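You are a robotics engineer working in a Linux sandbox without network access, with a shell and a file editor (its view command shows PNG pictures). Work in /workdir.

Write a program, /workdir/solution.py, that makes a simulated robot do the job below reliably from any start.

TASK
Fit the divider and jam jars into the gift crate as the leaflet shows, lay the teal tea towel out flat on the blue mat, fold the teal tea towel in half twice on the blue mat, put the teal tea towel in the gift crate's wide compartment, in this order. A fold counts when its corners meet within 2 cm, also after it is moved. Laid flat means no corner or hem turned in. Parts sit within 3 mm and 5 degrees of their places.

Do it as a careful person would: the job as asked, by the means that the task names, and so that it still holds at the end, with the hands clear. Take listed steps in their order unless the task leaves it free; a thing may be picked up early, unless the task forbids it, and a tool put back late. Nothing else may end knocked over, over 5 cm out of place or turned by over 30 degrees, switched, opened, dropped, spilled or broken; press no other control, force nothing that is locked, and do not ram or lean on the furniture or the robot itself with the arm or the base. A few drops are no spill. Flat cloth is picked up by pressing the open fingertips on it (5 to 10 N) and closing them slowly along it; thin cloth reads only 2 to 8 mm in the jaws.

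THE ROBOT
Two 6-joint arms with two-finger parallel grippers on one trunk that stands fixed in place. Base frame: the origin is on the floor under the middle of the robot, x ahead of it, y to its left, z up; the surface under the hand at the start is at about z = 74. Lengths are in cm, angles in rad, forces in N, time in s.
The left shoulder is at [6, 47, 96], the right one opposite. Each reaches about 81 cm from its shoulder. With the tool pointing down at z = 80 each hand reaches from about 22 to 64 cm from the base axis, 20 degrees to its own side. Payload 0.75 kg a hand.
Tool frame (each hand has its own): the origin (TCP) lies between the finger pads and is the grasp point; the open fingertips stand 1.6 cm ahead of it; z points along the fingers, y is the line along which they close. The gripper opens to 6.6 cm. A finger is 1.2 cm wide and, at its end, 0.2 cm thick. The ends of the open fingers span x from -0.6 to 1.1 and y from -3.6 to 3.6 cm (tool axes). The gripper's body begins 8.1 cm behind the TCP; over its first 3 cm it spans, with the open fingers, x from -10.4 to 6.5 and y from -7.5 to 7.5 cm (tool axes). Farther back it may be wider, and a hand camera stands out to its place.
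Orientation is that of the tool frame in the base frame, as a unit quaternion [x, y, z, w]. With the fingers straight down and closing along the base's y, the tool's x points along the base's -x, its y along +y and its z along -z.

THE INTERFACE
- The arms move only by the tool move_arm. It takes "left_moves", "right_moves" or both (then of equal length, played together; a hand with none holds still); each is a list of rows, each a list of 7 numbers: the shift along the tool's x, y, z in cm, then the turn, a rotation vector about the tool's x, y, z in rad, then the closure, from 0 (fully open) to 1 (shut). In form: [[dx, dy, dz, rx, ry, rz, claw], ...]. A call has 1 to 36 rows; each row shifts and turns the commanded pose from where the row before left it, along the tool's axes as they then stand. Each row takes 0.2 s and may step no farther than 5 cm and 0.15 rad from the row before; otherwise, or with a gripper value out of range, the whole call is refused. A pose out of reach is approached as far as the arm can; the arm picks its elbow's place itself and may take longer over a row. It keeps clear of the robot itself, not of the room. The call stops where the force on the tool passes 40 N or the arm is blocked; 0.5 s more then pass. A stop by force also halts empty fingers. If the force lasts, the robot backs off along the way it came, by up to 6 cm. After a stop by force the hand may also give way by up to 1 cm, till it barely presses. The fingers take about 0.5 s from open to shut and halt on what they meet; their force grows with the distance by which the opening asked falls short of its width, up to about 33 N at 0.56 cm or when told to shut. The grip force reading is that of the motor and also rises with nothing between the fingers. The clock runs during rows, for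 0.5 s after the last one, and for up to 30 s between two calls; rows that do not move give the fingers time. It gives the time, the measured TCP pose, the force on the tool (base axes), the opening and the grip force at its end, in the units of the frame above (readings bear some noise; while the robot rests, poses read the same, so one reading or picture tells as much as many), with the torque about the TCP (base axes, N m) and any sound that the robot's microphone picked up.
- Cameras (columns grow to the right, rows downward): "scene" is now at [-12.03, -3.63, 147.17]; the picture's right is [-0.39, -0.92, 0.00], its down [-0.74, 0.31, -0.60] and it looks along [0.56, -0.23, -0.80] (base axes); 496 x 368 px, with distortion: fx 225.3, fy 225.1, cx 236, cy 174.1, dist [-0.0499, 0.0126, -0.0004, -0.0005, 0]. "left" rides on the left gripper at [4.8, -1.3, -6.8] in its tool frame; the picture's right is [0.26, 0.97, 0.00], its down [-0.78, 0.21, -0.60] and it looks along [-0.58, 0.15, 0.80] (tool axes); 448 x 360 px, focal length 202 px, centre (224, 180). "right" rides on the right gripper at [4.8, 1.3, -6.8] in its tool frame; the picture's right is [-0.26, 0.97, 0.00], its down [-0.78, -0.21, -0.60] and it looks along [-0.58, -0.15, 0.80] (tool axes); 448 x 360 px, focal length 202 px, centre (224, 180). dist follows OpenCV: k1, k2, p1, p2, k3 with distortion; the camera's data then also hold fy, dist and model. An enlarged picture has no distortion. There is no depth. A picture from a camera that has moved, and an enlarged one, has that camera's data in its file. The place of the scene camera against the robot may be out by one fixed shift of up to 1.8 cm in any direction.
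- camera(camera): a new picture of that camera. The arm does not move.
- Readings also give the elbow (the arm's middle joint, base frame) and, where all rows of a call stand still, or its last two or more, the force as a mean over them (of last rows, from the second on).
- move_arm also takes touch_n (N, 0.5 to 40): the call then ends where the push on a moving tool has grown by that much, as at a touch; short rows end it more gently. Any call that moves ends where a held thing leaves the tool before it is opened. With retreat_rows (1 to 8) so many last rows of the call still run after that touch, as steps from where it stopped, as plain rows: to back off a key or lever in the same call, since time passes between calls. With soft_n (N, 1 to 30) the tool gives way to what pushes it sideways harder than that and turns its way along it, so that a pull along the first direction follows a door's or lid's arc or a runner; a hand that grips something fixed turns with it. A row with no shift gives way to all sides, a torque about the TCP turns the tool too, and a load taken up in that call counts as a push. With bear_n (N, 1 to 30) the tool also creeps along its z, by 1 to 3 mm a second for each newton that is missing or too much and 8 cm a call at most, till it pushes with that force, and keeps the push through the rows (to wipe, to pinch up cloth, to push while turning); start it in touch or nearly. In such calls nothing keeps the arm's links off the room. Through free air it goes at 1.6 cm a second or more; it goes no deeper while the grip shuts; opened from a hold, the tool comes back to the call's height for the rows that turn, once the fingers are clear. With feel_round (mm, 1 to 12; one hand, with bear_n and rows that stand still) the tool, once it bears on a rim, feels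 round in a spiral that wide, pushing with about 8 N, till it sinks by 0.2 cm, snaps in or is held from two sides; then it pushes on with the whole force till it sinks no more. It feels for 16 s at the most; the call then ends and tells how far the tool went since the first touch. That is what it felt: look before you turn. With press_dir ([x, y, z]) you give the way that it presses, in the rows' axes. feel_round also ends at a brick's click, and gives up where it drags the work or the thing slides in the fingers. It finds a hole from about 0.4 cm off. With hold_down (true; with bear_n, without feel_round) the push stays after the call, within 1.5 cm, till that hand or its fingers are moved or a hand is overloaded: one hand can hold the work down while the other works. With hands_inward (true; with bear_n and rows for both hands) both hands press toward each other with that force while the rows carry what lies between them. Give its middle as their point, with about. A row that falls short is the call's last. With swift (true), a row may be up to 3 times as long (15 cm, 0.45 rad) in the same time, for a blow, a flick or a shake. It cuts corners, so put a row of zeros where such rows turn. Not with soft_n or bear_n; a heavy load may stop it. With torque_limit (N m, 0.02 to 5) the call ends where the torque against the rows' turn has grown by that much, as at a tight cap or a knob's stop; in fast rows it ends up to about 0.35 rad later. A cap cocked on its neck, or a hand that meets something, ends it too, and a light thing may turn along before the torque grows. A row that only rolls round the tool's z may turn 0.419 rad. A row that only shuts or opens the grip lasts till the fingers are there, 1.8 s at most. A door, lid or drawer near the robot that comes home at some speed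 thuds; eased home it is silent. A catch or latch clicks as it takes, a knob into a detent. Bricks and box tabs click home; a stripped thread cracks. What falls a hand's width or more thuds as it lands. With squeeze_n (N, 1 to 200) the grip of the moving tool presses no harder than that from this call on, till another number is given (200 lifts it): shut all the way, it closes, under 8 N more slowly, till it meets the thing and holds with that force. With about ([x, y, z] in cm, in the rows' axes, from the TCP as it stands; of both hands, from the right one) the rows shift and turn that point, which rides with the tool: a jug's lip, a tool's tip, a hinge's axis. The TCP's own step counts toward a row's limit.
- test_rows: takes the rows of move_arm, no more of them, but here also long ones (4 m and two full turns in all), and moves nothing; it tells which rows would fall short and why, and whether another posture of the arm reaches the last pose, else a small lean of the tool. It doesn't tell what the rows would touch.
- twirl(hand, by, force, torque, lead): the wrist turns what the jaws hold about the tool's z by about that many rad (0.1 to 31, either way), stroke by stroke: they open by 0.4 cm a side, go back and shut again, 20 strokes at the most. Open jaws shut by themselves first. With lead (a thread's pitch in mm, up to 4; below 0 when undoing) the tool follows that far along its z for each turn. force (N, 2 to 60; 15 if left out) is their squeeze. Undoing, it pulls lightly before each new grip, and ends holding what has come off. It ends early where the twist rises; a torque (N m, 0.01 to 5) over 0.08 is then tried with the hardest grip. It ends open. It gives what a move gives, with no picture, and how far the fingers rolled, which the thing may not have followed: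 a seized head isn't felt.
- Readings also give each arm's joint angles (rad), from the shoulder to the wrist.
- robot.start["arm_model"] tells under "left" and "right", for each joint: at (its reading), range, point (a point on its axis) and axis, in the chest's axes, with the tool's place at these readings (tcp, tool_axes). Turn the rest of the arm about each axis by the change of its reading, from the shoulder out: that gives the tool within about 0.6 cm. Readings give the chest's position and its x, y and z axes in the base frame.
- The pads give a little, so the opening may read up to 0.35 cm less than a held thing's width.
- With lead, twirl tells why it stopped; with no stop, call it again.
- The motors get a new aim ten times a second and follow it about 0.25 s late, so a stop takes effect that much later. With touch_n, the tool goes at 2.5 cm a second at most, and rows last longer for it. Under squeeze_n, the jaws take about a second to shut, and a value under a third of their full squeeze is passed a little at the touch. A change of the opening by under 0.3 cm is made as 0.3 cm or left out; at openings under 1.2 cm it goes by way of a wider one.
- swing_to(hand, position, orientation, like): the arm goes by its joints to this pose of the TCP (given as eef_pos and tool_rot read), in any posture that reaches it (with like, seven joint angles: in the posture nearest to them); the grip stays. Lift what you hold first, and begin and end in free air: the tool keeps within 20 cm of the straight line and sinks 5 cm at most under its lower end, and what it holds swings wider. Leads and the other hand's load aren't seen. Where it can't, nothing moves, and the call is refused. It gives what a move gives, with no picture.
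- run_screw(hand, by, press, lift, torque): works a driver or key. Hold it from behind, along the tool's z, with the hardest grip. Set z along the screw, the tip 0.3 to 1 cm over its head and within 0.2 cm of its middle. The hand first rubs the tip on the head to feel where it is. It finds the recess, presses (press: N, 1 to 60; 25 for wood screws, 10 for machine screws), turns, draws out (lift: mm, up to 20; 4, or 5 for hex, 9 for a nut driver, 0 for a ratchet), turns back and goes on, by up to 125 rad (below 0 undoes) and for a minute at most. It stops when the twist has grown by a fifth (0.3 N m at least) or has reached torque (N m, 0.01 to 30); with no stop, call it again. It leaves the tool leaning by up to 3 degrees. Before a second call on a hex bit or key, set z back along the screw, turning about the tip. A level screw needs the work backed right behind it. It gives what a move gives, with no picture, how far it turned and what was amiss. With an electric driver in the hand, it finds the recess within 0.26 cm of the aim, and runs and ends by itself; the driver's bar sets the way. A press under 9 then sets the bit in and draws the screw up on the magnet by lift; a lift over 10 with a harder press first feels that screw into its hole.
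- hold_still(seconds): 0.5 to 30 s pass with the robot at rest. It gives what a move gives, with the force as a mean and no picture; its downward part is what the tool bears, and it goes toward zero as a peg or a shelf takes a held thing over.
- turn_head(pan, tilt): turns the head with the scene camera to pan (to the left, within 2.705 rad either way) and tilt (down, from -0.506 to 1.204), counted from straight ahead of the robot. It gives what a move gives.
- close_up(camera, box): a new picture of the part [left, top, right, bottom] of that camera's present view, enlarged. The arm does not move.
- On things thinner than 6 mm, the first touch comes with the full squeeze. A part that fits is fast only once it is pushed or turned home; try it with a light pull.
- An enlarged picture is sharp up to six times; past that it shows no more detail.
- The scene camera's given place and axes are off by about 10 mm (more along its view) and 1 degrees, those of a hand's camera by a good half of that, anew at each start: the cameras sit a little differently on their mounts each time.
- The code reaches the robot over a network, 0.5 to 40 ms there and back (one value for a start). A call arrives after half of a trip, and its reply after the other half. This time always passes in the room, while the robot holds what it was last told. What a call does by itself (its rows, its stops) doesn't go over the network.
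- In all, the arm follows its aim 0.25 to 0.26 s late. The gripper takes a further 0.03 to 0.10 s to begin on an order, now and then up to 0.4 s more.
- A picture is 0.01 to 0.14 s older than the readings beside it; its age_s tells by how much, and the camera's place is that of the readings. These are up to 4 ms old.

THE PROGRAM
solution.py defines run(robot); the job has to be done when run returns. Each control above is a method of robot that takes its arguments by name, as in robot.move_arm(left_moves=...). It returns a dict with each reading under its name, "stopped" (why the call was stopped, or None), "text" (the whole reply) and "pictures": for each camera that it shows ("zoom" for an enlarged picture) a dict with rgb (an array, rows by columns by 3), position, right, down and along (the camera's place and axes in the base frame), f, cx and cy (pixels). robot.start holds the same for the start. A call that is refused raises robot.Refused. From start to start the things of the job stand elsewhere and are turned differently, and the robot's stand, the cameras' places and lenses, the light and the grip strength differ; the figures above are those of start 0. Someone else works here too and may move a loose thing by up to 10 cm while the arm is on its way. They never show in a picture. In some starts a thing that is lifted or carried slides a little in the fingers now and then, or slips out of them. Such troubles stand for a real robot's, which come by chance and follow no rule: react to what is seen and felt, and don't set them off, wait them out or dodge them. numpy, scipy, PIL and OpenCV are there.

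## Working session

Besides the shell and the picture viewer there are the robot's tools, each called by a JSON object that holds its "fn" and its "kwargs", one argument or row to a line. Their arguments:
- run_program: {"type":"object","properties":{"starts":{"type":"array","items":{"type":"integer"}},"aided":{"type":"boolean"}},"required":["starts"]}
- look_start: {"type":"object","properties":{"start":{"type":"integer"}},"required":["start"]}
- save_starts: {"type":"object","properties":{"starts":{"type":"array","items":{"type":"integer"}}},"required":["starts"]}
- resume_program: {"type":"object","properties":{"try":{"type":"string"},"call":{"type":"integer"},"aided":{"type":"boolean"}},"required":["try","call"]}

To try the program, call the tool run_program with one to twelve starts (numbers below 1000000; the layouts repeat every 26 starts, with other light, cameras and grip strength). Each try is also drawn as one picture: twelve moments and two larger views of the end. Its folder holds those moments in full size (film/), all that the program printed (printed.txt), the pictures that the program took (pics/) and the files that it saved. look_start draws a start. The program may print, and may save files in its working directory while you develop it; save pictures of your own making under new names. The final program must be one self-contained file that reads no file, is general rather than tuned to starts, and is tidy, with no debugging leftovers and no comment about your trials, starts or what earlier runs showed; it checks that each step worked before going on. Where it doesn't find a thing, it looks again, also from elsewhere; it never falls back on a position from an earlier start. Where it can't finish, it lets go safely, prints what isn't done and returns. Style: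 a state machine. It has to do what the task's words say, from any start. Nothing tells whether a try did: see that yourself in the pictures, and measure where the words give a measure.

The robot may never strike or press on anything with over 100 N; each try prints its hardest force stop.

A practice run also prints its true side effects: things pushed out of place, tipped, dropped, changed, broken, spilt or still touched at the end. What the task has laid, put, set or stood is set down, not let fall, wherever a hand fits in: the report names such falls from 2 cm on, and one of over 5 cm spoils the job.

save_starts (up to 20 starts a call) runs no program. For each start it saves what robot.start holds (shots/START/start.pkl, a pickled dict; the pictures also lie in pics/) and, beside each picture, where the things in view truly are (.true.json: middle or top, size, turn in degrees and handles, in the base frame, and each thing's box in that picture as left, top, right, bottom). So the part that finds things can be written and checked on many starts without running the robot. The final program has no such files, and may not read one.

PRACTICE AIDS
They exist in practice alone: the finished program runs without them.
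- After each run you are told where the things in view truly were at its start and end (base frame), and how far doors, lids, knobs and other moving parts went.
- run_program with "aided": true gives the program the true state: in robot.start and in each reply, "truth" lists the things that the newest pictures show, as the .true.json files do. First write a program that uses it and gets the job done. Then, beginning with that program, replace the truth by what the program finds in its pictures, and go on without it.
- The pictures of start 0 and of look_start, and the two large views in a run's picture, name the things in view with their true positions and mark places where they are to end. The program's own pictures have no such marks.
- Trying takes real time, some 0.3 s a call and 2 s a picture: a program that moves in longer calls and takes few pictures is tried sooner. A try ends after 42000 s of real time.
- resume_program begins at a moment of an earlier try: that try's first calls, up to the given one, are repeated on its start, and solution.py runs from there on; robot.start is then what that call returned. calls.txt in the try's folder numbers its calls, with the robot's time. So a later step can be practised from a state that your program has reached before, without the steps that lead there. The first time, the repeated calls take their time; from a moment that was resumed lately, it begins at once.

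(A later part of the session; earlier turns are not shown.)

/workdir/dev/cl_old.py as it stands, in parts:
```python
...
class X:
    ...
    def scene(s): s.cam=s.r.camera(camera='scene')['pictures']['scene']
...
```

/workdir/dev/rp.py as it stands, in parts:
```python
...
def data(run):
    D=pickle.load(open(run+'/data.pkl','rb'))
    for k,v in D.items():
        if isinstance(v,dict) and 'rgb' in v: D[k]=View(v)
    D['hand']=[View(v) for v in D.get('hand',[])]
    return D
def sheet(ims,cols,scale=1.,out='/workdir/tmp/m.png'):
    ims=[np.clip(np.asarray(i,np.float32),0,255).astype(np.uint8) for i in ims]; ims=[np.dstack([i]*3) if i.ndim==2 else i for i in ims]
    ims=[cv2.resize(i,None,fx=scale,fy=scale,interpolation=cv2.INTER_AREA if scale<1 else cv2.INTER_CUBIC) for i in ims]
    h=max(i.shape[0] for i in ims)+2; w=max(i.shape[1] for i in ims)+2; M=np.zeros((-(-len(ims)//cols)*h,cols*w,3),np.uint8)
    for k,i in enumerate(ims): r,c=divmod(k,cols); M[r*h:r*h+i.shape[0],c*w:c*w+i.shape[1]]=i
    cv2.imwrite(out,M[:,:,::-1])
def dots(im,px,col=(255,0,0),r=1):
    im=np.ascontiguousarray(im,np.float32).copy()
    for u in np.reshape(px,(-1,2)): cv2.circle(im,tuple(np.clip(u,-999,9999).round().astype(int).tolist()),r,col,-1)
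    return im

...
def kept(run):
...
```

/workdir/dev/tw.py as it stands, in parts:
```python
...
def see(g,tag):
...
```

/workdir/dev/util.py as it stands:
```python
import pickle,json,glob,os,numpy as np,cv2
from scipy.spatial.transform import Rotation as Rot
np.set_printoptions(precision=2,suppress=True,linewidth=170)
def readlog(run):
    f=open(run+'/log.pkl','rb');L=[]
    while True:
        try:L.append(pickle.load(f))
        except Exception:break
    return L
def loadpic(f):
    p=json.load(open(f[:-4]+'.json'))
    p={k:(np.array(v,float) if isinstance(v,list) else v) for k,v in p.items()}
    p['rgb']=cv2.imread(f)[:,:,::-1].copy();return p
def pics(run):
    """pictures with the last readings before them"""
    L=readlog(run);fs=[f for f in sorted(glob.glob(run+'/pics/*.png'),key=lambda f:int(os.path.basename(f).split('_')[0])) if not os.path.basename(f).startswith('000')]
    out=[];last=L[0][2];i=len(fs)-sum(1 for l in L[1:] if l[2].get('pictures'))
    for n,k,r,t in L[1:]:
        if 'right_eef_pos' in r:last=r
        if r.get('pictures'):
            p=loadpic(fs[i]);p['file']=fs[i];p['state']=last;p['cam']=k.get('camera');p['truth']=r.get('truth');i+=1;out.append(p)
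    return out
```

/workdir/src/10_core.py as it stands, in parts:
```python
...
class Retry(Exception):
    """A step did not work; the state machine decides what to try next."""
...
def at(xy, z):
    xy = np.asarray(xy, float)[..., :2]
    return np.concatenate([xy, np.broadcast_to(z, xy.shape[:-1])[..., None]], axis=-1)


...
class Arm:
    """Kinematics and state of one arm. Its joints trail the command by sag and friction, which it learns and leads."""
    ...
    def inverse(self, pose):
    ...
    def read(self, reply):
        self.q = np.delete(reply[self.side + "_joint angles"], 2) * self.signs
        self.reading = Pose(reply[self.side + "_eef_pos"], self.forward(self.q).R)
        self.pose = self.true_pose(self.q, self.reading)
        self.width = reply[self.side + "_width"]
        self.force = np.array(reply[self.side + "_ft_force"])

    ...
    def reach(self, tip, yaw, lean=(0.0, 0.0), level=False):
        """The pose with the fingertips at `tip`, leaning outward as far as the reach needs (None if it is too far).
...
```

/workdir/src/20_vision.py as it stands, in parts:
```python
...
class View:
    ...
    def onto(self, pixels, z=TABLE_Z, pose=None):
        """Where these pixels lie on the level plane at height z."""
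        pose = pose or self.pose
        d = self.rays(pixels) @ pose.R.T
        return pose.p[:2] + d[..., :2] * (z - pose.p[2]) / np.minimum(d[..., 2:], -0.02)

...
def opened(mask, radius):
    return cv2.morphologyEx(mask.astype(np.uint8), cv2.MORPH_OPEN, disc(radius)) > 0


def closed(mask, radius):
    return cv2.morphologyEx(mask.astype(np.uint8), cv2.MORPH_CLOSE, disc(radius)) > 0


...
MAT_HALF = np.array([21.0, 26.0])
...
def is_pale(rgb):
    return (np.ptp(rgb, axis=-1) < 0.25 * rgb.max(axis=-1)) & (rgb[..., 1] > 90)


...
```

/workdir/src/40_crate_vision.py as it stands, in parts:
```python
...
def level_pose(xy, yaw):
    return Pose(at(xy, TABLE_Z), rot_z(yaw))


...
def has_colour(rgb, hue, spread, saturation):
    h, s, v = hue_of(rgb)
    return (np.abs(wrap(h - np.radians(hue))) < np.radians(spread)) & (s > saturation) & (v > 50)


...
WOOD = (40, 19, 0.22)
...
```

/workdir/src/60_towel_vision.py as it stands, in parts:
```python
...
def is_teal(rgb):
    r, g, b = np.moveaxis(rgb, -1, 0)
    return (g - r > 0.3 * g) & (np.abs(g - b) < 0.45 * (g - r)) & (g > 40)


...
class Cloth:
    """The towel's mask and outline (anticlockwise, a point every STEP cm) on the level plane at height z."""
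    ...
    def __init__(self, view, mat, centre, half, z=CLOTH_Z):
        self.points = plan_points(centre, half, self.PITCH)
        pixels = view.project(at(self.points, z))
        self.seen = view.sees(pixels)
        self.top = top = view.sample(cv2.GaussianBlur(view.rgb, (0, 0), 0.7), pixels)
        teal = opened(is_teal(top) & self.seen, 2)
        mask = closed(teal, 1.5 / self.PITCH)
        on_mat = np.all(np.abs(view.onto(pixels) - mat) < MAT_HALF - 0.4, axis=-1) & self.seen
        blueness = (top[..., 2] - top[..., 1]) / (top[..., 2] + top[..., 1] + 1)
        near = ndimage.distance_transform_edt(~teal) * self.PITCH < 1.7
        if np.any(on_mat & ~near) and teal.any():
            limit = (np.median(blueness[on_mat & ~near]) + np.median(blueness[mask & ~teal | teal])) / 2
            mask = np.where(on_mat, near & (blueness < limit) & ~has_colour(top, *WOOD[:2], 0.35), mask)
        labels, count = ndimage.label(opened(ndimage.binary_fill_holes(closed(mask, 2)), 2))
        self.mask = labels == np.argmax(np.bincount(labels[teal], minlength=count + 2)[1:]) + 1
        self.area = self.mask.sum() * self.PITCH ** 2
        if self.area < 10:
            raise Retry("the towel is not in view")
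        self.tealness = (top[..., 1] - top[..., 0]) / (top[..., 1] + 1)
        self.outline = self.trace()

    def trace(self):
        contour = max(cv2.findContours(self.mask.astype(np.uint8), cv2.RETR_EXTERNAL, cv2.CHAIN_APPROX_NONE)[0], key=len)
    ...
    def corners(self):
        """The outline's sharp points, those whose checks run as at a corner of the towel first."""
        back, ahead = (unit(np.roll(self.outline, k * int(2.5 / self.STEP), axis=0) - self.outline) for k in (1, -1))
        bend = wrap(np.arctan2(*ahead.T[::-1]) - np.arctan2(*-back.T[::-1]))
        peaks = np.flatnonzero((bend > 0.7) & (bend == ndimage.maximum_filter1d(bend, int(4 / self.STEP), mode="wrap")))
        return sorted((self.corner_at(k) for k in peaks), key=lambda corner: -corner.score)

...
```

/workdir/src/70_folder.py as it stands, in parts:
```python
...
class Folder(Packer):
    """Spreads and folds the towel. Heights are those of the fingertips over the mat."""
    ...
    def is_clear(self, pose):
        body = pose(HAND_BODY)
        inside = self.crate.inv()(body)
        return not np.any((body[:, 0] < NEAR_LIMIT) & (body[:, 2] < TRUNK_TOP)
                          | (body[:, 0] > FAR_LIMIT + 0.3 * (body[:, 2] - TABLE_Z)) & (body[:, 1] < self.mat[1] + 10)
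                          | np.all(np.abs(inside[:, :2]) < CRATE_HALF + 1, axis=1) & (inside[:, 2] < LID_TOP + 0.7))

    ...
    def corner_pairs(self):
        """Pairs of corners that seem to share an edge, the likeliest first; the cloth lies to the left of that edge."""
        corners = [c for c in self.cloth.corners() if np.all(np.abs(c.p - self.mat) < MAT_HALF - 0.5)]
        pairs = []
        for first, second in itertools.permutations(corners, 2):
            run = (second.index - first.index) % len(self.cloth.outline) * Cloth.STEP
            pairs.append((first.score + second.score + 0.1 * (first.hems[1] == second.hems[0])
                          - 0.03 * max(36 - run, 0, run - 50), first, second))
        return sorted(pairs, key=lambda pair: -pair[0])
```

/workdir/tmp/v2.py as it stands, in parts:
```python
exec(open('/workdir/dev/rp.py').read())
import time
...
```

{"fn": "run_program", "kwargs": {
  "starts": [0,2,4,10],
  "aided": true
}}

```text
start 0: the program ran to its end; ended at 99 s after 58 calls; force stops 0; side effects: none; picture: runs/092_start0/film.png
truly, at the start (base frame, cm): crate divider middle [51.5, -46.5, 77.0], turned 170.0 degrees; strawberry jam jar middle [39.1, -49.0, 78.0], turned 170.0 degrees; quince jam jar middle [44.8, -54.3, 78.0], turned 170.0 degrees; gooseberry jam jar middle [40.6, -40.1, 78.0], turned 170.0 degrees; rhubarb jam jar middle [47.7, -37.0, 78.0], turned 170.0 degrees; blackberry jam jar middle [46.2, -45.6, 78.0], turned 170.0 degrees; teal tea towel middle [45.3, 19.8, 75.5], its own corners [[56.1, 5.2, 74.1], [66.2, 19.0, 74.1], [25.9, 18.1, 74.1], [34.6, 8.8, 74.1]], 37% lying open; blue mat top [45.0, -7.0, 74.0], turned -90.0 degrees; gift crate's wide compartment top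 [45.5, -45.5, 74.6], turned 170.0 degrees; gift crate middle [49.0, -46.1, 76.1], turned 170.0 degrees
truly, at the end (base frame, cm): crate divider middle [51.5, -46.5, 77.0], turned 170.0 degrees; strawberry jam jar middle [39.1, -49.0, 78.0], turned 170.0 degrees; quince jam jar middle [44.8, -54.3, 78.0], turned 170.0 degrees; gooseberry jam jar middle [40.6, -40.1, 78.0], turned 170.0 degrees; rhubarb jam jar middle [47.7, -37.0, 78.0], turned 170.0 degrees; blackberry jam jar middle [46.2, -45.6, 78.0], turned 170.0 degrees; teal tea towel middle [44.5, 10.7, 74.7], its own corners [[62.6, 2.8, 74.1], [63.4, 20.6, 74.1], [20.1, 17.3, 74.1], [34.0, -12.5, 74.2]], 69% lying open; blue mat top [45.0, -7.0, 74.0], turned -90.0 degrees; gift crate's wide compartment top [45.5, -45.5, 74.6], turned 170.0 degrees; gift crate middle [49.0, -46.1, 76.1], turned 170.0 degrees
RETRY the towel is out of reach

start 2: the program ran to its end; ended at 98 s after 58 calls; force stops 0; side effects: none; picture: runs/092_start2/film.png
truly, at the start (base frame, cm): crate divider middle [50.6, -40.5, 77.0], turned -5.0 degrees; strawberry jam jar middle [62.7, -37.0, 78.0], turned -5.0 degrees; quince jam jar middle [56.6, -32.2, 78.0], turned -5.0 degrees; gooseberry jam jar middle [62.0, -45.9, 78.0], turned -5.0 degrees; rhubarb jam jar middle [55.2, -49.7, 78.0], turned -5.0 degrees; blackberry jam jar middle [55.9, -40.9, 78.0], turned -5.0 degrees; teal tea towel middle [47.5, 28.4, 75.5], its own corners [[52.0, 10.7, 74.1], [66.6, 19.8, 74.1], [28.9, 34.3, 74.1], [33.5, 22.2, 74.1]], 37% lying open; blue mat top [45.0, 3.0, 74.0], turned -90.0 degrees; gift crate's wide compartment top [56.7, -41.0, 74.6], turned -5.0 degrees; gift crate middle [53.1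, -40.7, 76.1], turned -5.0 degrees
truly, at the end (base frame, cm): crate divider middle [50.6, -40.5, 77.0], turned -5.0 degrees; strawberry jam jar middle [62.7, -37.0, 78.0], turned -5.0 degrees; quince jam jar middle [56.6, -32.2, 78.0], turned -5.0 degrees; gooseberry jam jar middle [62.0, -45.9, 78.0], turned -5.0 degrees; rhubarb jam jar middle [55.2, -49.7, 78.0], turned -5.0 degrees; blackberry jam jar middle [55.9, -40.9, 78.0], turned -5.0 degrees; teal tea towel middle [45.5, 17.9, 74.8], its own corners [[59.3, 6.6, 74.1], [65.1, 21.6, 74.1], [22.8, 27.7, 74.1], [33.5, -3.3, 74.1]], 63% lying open; blue mat top [45.0, 3.0, 74.0], turned -90.0 degrees; gift crate's wide compartment top [56.7, -41.0, 74.6], turned -5.0 degrees; gift crate middle [53.1, -40.7, 76.1], turned -5.0 degrees
RETRY the towel is out of reach

start 4: the program ran to its end; ended at 101 s after 58 calls; force stops 0; side effects: none; picture: runs/092_start4/film.png
truly, at the start (base frame, cm): crate divider middle [43.0, -48.0, 77.0], turned -90.0 degrees; strawberry jam jar middle [47.5, -59.8, 78.0], turned -90.0 degrees; quince jam jar middle [51.8, -53.3, 78.0], turned -90.0 degrees; gooseberry jam jar middle [38.5, -59.8, 78.0], turned -90.0 degrees; rhubarb jam jar middle [34.2, -53.3, 78.0], turned -90.0 degrees; blackberry jam jar middle [43.0, -53.3, 78.0], turned -90.0 degrees; teal tea towel middle [46.3, 22.7, 75.5], its own corners [[56.2, 7.4, 74.1], [67.2, 20.7, 74.1], [26.8, 22.4, 74.1], [35.0, 12.3, 74.1]], 37% lying open; blue mat top [45.0, -7.0, 74.0], turned -90.0 degrees; gift crate's wide compartment top [43.0, -54.1, 74.6], turned -90.0 degrees; gift crate middle [43.0, -50.5, 76.1], turned -90.0 degrees
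truly, at the end (base frame, cm): crate divider middle [43.0, -48.0, 77.0], turned -90.0 degrees; strawberry jam jar middle [47.5, -59.8, 78.0], turned -90.0 degrees; quince jam jar middle [51.8, -53.3, 78.0], turned -90.0 degrees; gooseberry jam jar middle [38.5, -59.8, 78.0], turned -90.0 degrees; rhubarb jam jar middle [34.2, -53.3, 78.0], turned -90.0 degrees; blackberry jam jar middle [43.0, -53.3, 78.0], turned -90.0 degrees; teal tea towel middle [44.2, 11.4, 74.6], its own corners [[63.8, 5.4, 74.1], [62.4, 23.1, 74.1], [19.4, 16.9, 74.1], [33.8, -12.7, 74.1]], 70% lying open; blue mat top [45.0, -7.0, 74.0], turned -90.0 degrees; gift crate's wide compartment top [43.0, -54.1, 74.6], turned -90.0 degrees; gift crate middle [43.0, -50.5, 76.1], turned -90.0 degrees
RETRY the towel is out of reach

start 10: the program ran to its end; ended at 102 s after 58 calls; force stops 0; side effects: none; picture: runs/092_start10/film.png
truly, at the start (base frame, cm): crate divider middle [47.2, -48.4, 77.0], turned 140.0 degrees; strawberry jam jar middle [35.3, -44.3, 78.0], turned 140.0 degrees; quince jam jar middle [37.5, -51.7, 78.0], turned 140.0 degrees; gooseberry jam jar middle [41.1, -37.4, 78.0], turned 140.0 degrees; rhubarb jam jar middle [48.8, -38.3, 78.0], turned 140.0 degrees; blackberry jam jar middle [43.2, -45.0, 78.0], turned 140.0 degrees; teal tea towel middle [44.0, 22.9, 75.5], its own corners [[47.5, 5.0, 74.1], [62.6, 13.2, 74.1], [25.8, 29.9, 74.1], [29.7, 17.5, 74.1]], 37% lying open; blue mat top [45.0, -7.0, 74.0], turned -90.0 degrees; gift crate's wide compartment top [42.6, -44.5, 74.6], turned 140.0 degrees; gift crate middle [45.3, -46.8, 76.1], turned 140.0 degrees
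truly, at the end (base frame, cm): crate divider middle [47.2, -48.4, 77.0], turned 140.0 degrees; strawberry jam jar middle [35.3, -44.3, 78.0], turned 140.0 degrees; quince jam jar middle [37.5, -51.7, 78.0], turned 140.0 degrees; gooseberry jam jar middle [41.1, -37.4, 78.0], turned 140.0 degrees; rhubarb jam jar middle [48.8, -38.3, 78.0], turned 140.0 degrees; blackberry jam jar middle [43.2, -45.0, 78.0], turned 140.0 degrees; teal tea towel middle [37.7, 8.5, 74.7], its own corners [[42.2, -17.3, 74.1], [57.9, 9.7, 74.1], [27.9, 30.4, 74.1], [23.6, 8.9, 74.1]], 65% lying open; blue mat top [45.0, -7.0, 74.0], turned -90.0 degrees; gift crate's wide compartment top [42.6, -44.5, 74.6], turned 140.0 degrees; gift crate middle [45.3, -46.8, 76.1], turned 140.0 degrees
RETRY the towel is out of reach
```

```bash
cd /workdir && cat > dev/tv.py <<'EOF'
"""tv.py RUNPREFIX [cols] [scale]: plan views kept by see()"""
exec(open('/workdir/dev/rp.py').read())
ims=[]
for run in sorted(glob.glob('/workdir/runs/%s_*'%sys.argv[1]),key=lambda r:int(r.split('start')[1].split('_')[0])):
    for tag,k in kept(run):
        if 'rect' not in tag: continue
        top,p0,out,oc=k; px=lambda p:((np.array(p)[...,:2]-p0)/.15)[...,::-1]
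        im=dots(top,px(out),(255,0,0),0)
        if oc is not None:
            for c,col in zip(oc,((255,0,0),(255,255,0),(0,255,0),(255,0,255))): im=dots(im,px(c),col,2)
        im=np.ascontiguousarray(im[::-1,::-1]); cv2.putText(im,run.split('start')[1],(3,14),0,.5,(0,0,0),2); ims.append(im)
if len(sys.argv)>4: ims=eval('ims[%s]'%sys.argv[4])
sheet(ims,int(sys.argv[2]) if len(sys.argv)>2 else 4,float(sys.argv[3]) if len(sys.argv)>3 else .8)
EOF
tail -n 20 runs/092_*/dbg.txt | cut -c1-200 | grep -v "^cal\|^crate"; python3 dev/tv.py 092
```

```text
==> runs/092_start0/dbg.txt <==
T 48 start w 6.59 6.59 top 79.4 open 0.37 [[56.1, 5.2, 74.1], [66.2, 19.0, 74.1], [25.9, 18.1, 74.1], [34.6, 8.8, 74.1]]
  rect [46.22 17.89] -3.05 [38.35 14.04] flaw 7.00 31.93
  pairs [('1.45', '3/0.2', '0/0.4'), ('0.97', '3/0.2', '1/4.0'), ('0.92', '2/0.3', '0/0.4')]
pinch left 0.32 [ 0.37 -0.76  0.2 ]
T 58 dragged w 4.5 6.59 top 78.7 open 0.69 [[62.6, 2.8, 74.1], [63.4, 20.6, 74.1], [20.1, 17.3, 74.1], [34.0, -12.5, 74.2]]
  rect [44.08 11.83] 0.3 [41.85 25.48] flaw 7.35 12.58
  pairs [('1.61', '3/0.2', '0/0.3'), ('1.22', '3/0.2', '1/4.1'), ('0.60', '0/0.3', '1/4.1')]
RETRY the towel is out of reach

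==> runs/092_start10/dbg.txt <==
T 48 start w 6.6 6.6 top 79.3 open 0.37 [[47.5, 5.0, 74.1], [62.6, 13.2, 74.1], [25.8, 29.9, 74.1], [29.7, 17.5, 74.1]]
  rect [51.05 20.03] 1.96 [24.19 18.55] flaw 6.67 33.70
  pairs [('1.21', '0/13.2', '1/2.8'), ('0.97', '1/2.8', '0/13.2'), ('0.97', '0/0.3', '1/2.8')]
pinch left 0.24 [-0.4  -0.26  0.2 ]
T 58 dragged w 4.47 6.6 top 78.4 open 0.65 [[42.2, -17.3, 74.1], [57.9, 9.7, 74.1], [27.9, 30.4, 74.1], [23.6, 8.9, 74.1]]
  rect [35.63  6.68] 2.55 [36.7  33.46] flaw 13.27 17.45
  pairs [('1.40', '0/9.5', '1/1.7'), ('1.31', '0/0.5', '1/1.7'), ('1.09', '0/0.5', '1/9.4')]
RETRY the towel is out of reach

==> runs/092_start2/dbg.txt <==
T 48 start w 6.6 6.6 top 79.3 open 0.37 [[52.0, 10.7, 74.1], [66.6, 19.8, 74.1], [28.9, 34.3, 74.1], [33.5, 22.2, 74.1]]
  rect [48.77 26.58] 2.64 [36.75 18.28] flaw 9.13 32.08
  pairs [('1.47', '3/0.2', '0/0.3'), ('1.07', '0/0.3', '1/8.4'), ('1.01', '3/0.2', '1/2.9')]
pinch left 0.34 [ 0.18 -0.66  0.21]
T 58 dragged w 4.51 6.6 top 78.7 open 0.63 [[59.3, 6.6, 74.1], [65.1, 21.6, 74.1], [22.8, 27.7, 74.1], [33.5, -3.3, 74.1]]
  rect [44.91 18.62] 0.14 [40.67 24.53] flaw 7.71 14.18
  pairs [('1.60', '3/0.2', '0/0.3'), ('0.17', '0/0.3', '3/0.2')]
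RETRY the towel is out of reach

==> runs/092_start4/dbg.txt <==
T 48 start w 6.59 6.59 top 79.3 open 0.37 [[56.2, 7.4, 74.1], [67.2, 20.7, 74.1], [26.8, 22.4, 74.1], [35.0, 12.3, 74.1]]
  rect [48.08 21.04] 3.12 [38.18 16.04] flaw 8.00 23.63
  pairs [('1.41', '3/0.6', '0/0.4'), ('0.95', '3/0.6', '0/13.3'), ('0.87', '0/13.3', '0/0.4')]
pinch left 0.23 [ 0.28 -0.92  0.24]
T 58 dragged w 4.49 6.59 top 78.3 open 0.7 [[63.8, 5.4, 74.1], [62.4, 23.1, 74.1], [19.4, 16.9, 74.1], [33.8, -12.7, 74.1]]
  rect [44.14 12.5 ] 0.33 [42.29 24.81] flaw 8.22 12.79
  pairs [('1.52', '3/0.3', '0/0.5'), ('1.04', '3/0.3', '0/3.4'), ('0.20', '0/0.5', '0/3.4')]
RETRY the towel is out of reach
```

View /workdir/tmp/m.png

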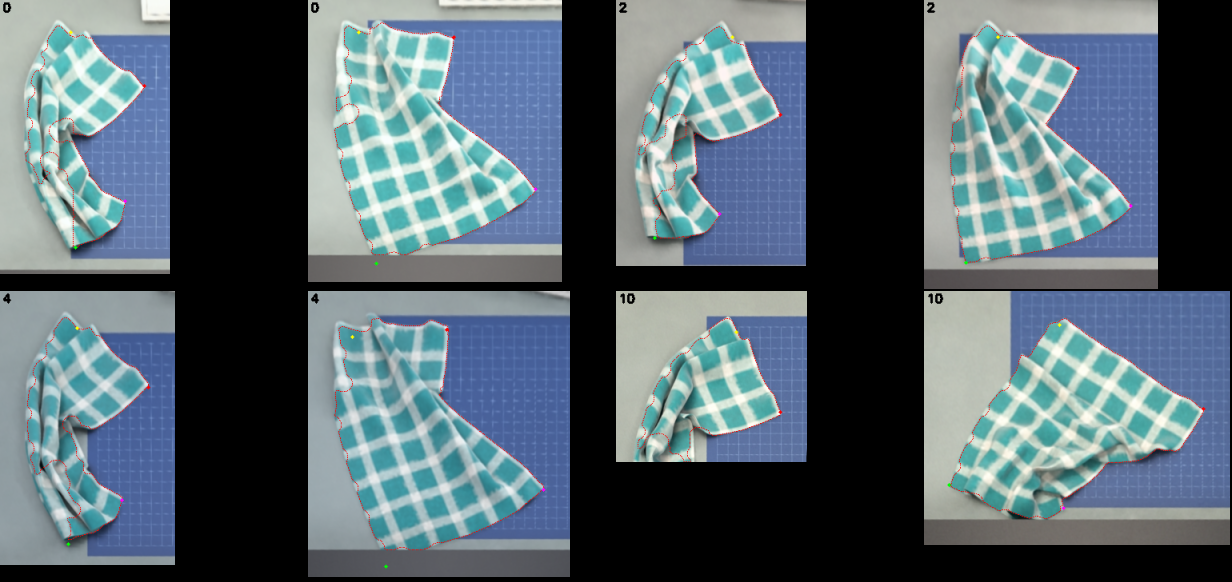

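```bash
cd /workdir && cat > tmp/t1.py <<'EOF'
exec(open('/workdir/dev/rp.py').read())
L=readlog('runs/092_start2'); print(sum(l[3] for l in L)); print([(l[0][:4],round(l[3],1)) for l in L[1:]][-16:])
g=Folder.__new__(Folder); g.left,g.right=Arm('left',L[0][2]),Arm('right',L[0][2]); g.mat=np.array([45,-7.]); g.crate=level_pose((49,-46),2.96)
for a,xy,h,yaws in((g.left,(58.7,14.9),0,(-.785,2.36)),(g.right,(58.7,-22.9),0,(.785,-2.36)),(g.left,(23,14.9),32,(-.785,2.36)),(g.right,(23,-22.9),32,(.785,-2.36)),(g.left,(57.7,11.7),0,(.3,-2.84)),(g.right,(33.5,2),0,(0,3.14))):
    for y in yaws:
        P=a.reach(at(xy,74.1+h),y,level=h<3); print(a.side,xy,y,P and (round(np.arccos(-P.R[2,2]),2),g.is_clear(P),a.inverse(P)))
EOF
python3 tmp/t1.py
```

```text
111.2008605003357
[('move', 0.9), ('clos', 0.5), ('clos', 0.4), ('move', 1.0), ('clos', 0.5), ('clos', 0.4), ('move', 2.1), ('move', 1.7), ('move', 18.2), ('swin', 4.7), ('move', 12.9), ('move', 11.0), ('swin', 1.8), ('move', 3.0), ('clos', 0.6), ('clos', 0.3)]
left (58.7, 14.9) -0.785 (np.float64(0.3), True, array([-0.52,  0.99,  1.02, -0.1 ,  0.84,  0.32]))
left (58.7, 14.9) 2.36 (np.float64(0.3), True, array([-0.52,  0.99,  1.02, -0.1 ,  0.84, -2.82]))
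right (58.7, -22.9) 0.785 (np.float64(0.16), False, array([ 0.41,  0.95,  1.08,  0.07,  0.96, -0.41]))
right (58.7, -22.9) -2.36 (np.float64(0.16), False, array([0.41, 0.95, 1.08, 0.07, 0.96, 2.73]))
left (23, 14.9) -0.785 (np.float64(0.0), True, array([-1.08,  0.01,  1.5 ,  0.  ,  1.63, -0.3 ]))
left (23, 14.9) 2.36 (np.float64(0.0), True, array([-1.08,  0.01,  1.5 ,  0.  ,  1.63,  2.84]))
right (23, -22.9) 0.785 (np.float64(0.0), True, array([ 0.96, -0.21,  1.75,  0.  ,  1.6 ,  0.17]))
right (23, -22.9) -2.36 (np.float64(0.0), True, array([ 0.96, -0.21,  1.75,  0.  ,  1.6 , -2.97]))
left (57.7, 11.7) 0.3 (np.float64(0.46), True, array([-0.73,  1.09,  0.87,  0.47,  0.99, -1.25]))
left (57.7, 11.7) -2.84 (np.float64(0.46), True, array([-0.73,  1.09,  0.87,  0.47,  0.99,  1.89]))
right (33.5, 2) 0 (np.float64(0.14), True, array([ 1.11,  0.95,  1.08, -0.14,  1.06,  1.17]))
right (33.5, 2) 3.14 (np.float64(0.14), True, array([ 1.11,  0.95,  1.08, -0.14,  1.06, -1.97]))
```

```bash
cd /workdir && grep -h -o '{[^{}]*leaflet[^{}]*}' -r shots/*/pics/*.true.json | head -5; python3 - <<'EOF'
import json,glob
seen=set()
for f in glob.glob('/workdir/shots/*/pics/*.true.json'):
    j=json.load(open(f)); j=j if isinstance(j,list) else j.get('things',j)
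    for t in j:
        if 'leaflet' in t['name']: print(f.split('/')[3],{k:v for k,v in t.items() if k!='box'})
EOF
python3 - <<'EOF'
exec(open('/workdir/dev/rp.py').read())
ims=[cv2.imread(glob.glob(f'/workdir/shots/{s}/pics/*scene.png')[0])[:,:,::-1] for s in (0,16,20,21)]
sheet(ims,2,1.3)
EOF
```

```text
{"name": "jam gift leaflet", "centre": [75.8, -32.7, 87.3], "size": [42.0, 19.3, 26.5], "yaw": -92.0, "tilt": 0, "foot_top_z": [74.0, 100.5], "box": [0, 234, 145, 360]}
{"name": "jam gift leaflet", "centre": [75.8, -32.7, 87.3], "size": [42.0, 19.3, 26.5], "yaw": -92.0, "tilt": 0, "foot_top_z": [74.0, 100.5], "box": [197, 160, 427, 321]}
{"name": "jam gift leaflet", "centre": [75.8, -32.7, 87.3], "size": [42.0, 19.3, 26.5], "yaw": -92.0, "tilt": 0, "foot_top_z": [74.0, 100.5], "box": [201, 71, 295, 149]}
3 {'name': 'jam gift leaflet', 'centre': [75.8, -32.7, 87.3], 'size': [42.0, 19.3, 26.5], 'yaw': -92.0, 'tilt': 0, 'foot_top_z': [74.0, 100.5]}
3 {'name': 'jam gift leaflet', 'centre': [75.8, -32.7, 87.3], 'size': [42.0, 19.3, 26.5], 'yaw': -92.0, 'tilt': 0, 'foot_top_z': [74.0, 100.5]}
3 {'name': 'jam gift leaflet', 'centre': [75.8, -32.7, 87.3], 'size': [42.0, 19.3, 26.5], 'yaw': -92.0, 'tilt': 0, 'foot_top_z': [74.0, 100.5]}
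```

View /workdir/tmp/m.png

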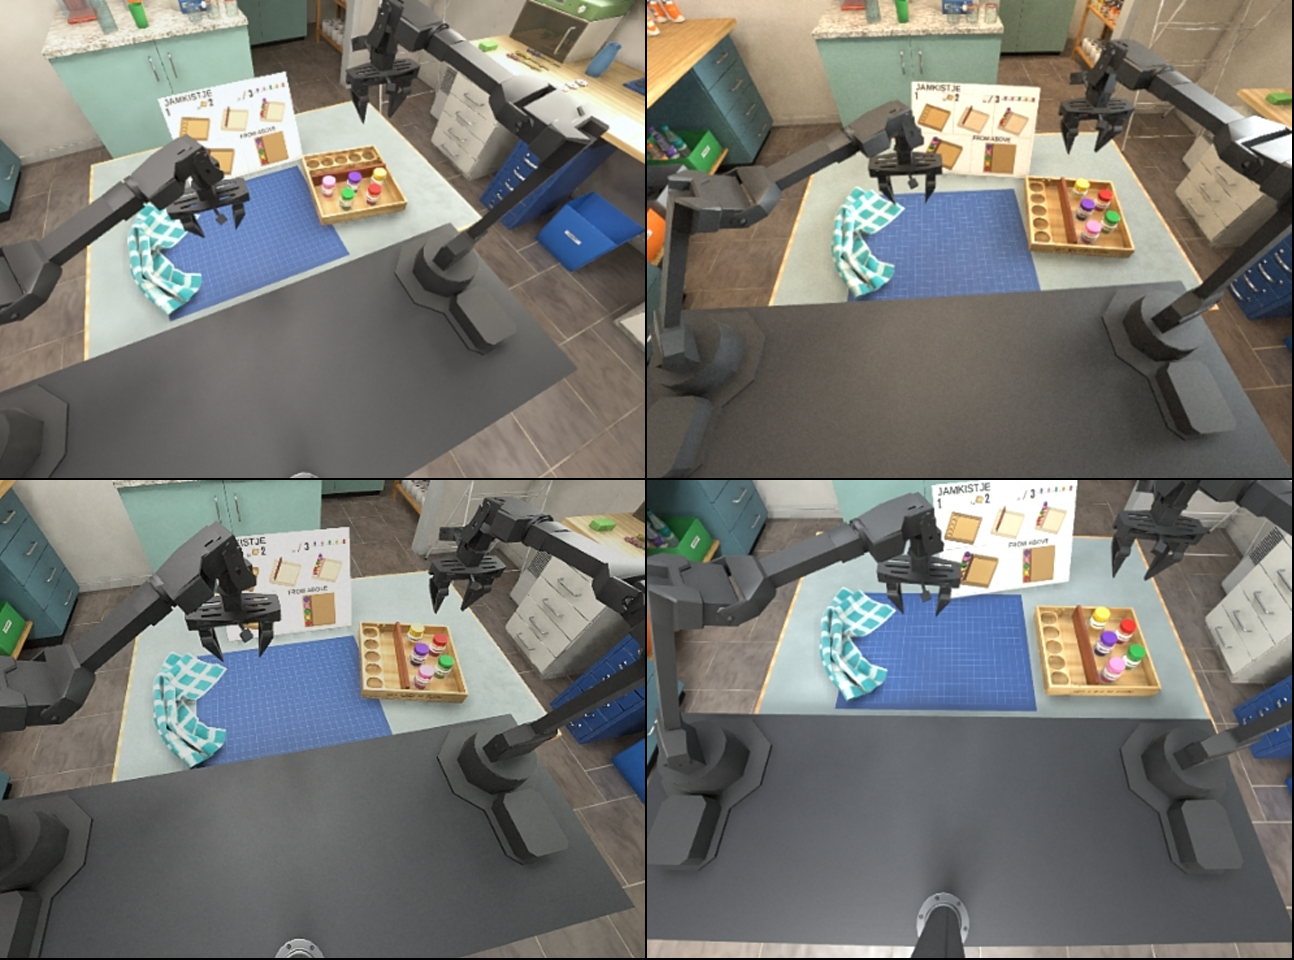

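```bash
cd /workdir && python3 - <<'EOF'
p='src/60_towel_vision.py'; s=open(p).read()
a=s.index('        teal = opened(is_teal(top)'); b=s.index('        self.area =')
s=s[:a]+'''        teal = opened(is_teal(top) & self.seen, 2)
        if not teal.any():
            raise Retry("the towel is not in view")
        near = (ndimage.distance_transform_edt(~teal) * self.PITCH < 1.7) & ~has_colour(top, *WOOD[:2], 0.35)
        beyond = np.max(np.abs(view.onto(pixels) - mat) - MAT_HALF, axis=-1)
        on_mat, on_table = (beyond < -0.3) & self.seen, (beyond > 0.3) & self.seen
        bare = (on_table & ~near & is_pale(top)).astype(np.float32)
        table, weight = (cv2.blur(image, (80, 80)) for image in (top[..., 1] * bare, bare))
        mask = closed(teal | near & (top[..., 1] * weight > 1.14 * table), 1.5 / self.PITCH)
        if np.any(on_mat & ~near):
            blueness = (top[..., 2] - top[..., 1]) / (top[..., 2] + top[..., 1] + 1)
            limit = (np.median(blueness[on_mat & ~near]) + np.median(blueness[mask])) / 2
            mask = np.where(on_mat, near & (blueness < limit), mask & (blueness < limit))
        mask = closed(mask, 2) | closed(mask, 2.5 / self.PITCH) & on_table
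        labels, count = ndimage.label(opened(ndimage.binary_fill_holes(mask), 2))
        self.mask = labels == np.argmax(np.bincount(labels[teal], minlength=count + 2)[1:]) + 1
'''+s[b:]
open(p,'w').write(s)
EOF
cat > tmp/v2.py <<'EOF'
exec(open('/workdir/dev/rp.py').read())
import time
ims=[]
for s in [f'076_start{k}' for k in range(12)]+['078_start209','078_start4003']:
    D=data(f'runs/{s}'); w=D['towel']; t=time.time()
    C=Cloth(w,D['mat'],(46,19),(26,20)); cs=C.corners()
    oc=np.array(D['truth']['teal tea towel']['own_corners'])[:,:2]; oc=oc+cs[0].p-oc[0]
    g=Folder.__new__(Folder); g.cloth=C; g.mat=D['mat']
    nm=lambda c:'%d/%.1f'%(np.argmin(np.linalg.norm(oc-c.p,axis=1)),np.linalg.norm(oc-c.p,axis=1).min())
    print(s[4:],round(C.area),[nm(c)+' %.2f'%c.score+''.join('H' if h else '-' for h in c.hems) for c in cs[:4]],[('%.2f'%s,nm(a),nm(b)) for s,a,b in g.corner_pairs()[:2]])
    px=lambda p:((np.array(p)-C.points[0,0])/C.PITCH)[...,::-1]
    im=dots(C.top,px(C.outline),(255,0,0),0); im=dots(im,px([c.p for c in cs]),(255,255,0),2); ims.append(im[::-1,::-1])
sheet(ims,5,.95)
EOF
sed -i 's/ if np.all(np.abs(c.p - self.mat) < MAT_HALF - 0.5)\]/]/; s/corners = \[c for c in self.cloth.corners()\]/corners = self.cloth.corners()/' src/70_folder.py; python3 tmp/v2.py
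```

```text
start0 538 ['0/0.0 0.84HH', '3/0.0 0.59H-', '1/3.4 0.45-H', '2/0.5 0.41--'] [('1.37', '3/0.0', '0/0.0'), ('1.25', '2/0.5', '0/0.0')]
start1 537 ['0/0.0 0.85HH', '3/0.1 0.61H-', '1/3.3 0.47HH', '1/3.4 0.44HH'] [('1.38', '3/0.1', '0/0.0'), ('1.20', '2/0.8', '0/0.0')]
start2 595 ['0/0.0 0.88HH', '3/0.1 0.65H-', '1/3.5 0.58-H', '2/3.4 0.30H-'] [('1.48', '3/0.1', '0/0.0'), ('1.15', '3/0.1', '1/3.5')]
start3 499 ['0/0.0 0.85HH', '2/5.0 0.56-H', '3/0.4 0.54H-', '2/0.5 0.48--'] [('1.42', '2/5.0', '0/0.0'), ('1.34', '2/0.5', '0/0.0')]
start4 545 ['0/0.0 0.84HH', '3/0.1 0.56H-', '1/3.3 0.48-H', '1/3.1 0.42HH'] [('1.29', '3/0.1', '0/0.0'), ('1.24', '2/0.3', '0/0.0')]
start5 550 ['0/0.0 0.86HH', '3/0.1 0.61H-', '1/3.5 0.48-H', '1/2.9 0.41HH'] [('1.35', '3/0.1', '0/0.0'), ('1.20', '2/1.2', '0/0.0')]
start6 541 ['0/0.0 0.85HH', '3/0.1 0.58H-', '1/3.3 0.47-H', '1/3.0 0.37HH'] [('1.33', '3/0.1', '0/0.0'), ('1.22', '2/0.9', '0/0.0')]
start7 541 ['0/0.0 0.85HH', '3/0.2 0.72H-', '2/6.7 0.58H-', '1/3.2 0.50-H'] [('1.52', '3/0.2', '0/0.0'), ('1.43', '2/6.7', '0/0.0')]
start8 538 ['0/0.0 0.85HH', '3/0.0 0.61H-', '1/3.4 0.44HH', '2/0.4 0.41--'] [('1.39', '3/0.0', '0/0.0'), ('1.26', '2/0.4', '0/0.0')]
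start9 546 ['0/0.0 0.84HH', '3/0.2 0.58H-', '1/3.2 0.46HH', '1/3.4 0.39HH'] [('1.36', '3/0.2', '0/0.0'), ('1.29', '2/1.0', '0/0.0')]
start10 569 ['0/0.0 0.87HH', '3/0.1 0.61H-', '1/3.2 0.55-H', '3/4.7 0.45HH'] [('1.42', '3/4.7', '0/0.0'), ('1.39', '3/0.1', '0/0.0')]
start11 540 ['0/0.0 0.84HH', '3/0.2 0.60H-', '1/3.7 0.51HH', '2/0.1 0.42--'] [('1.35', '3/0.2', '0/0.0'), ('1.26', '2/0.1', '0/0.0')]
start209 535 ['0/0.0 0.85HH', '3/0.2 0.58H-', '1/3.2 0.48-H', '1/3.3 0.46HH'] [('1.37', '3/0.2', '0/0.0'), ('1.17', '2/0.8', '0/0.0')]
start4003 514 ['0/0.0 0.84HH', '3/0.1 0.56H-', '1/9.9 0.49--', '1/4.1 0.46-H'] [('1.34', '3/0.1', '0/0.0'), ('1.29', '2/0.8', '0/0.0')]
```

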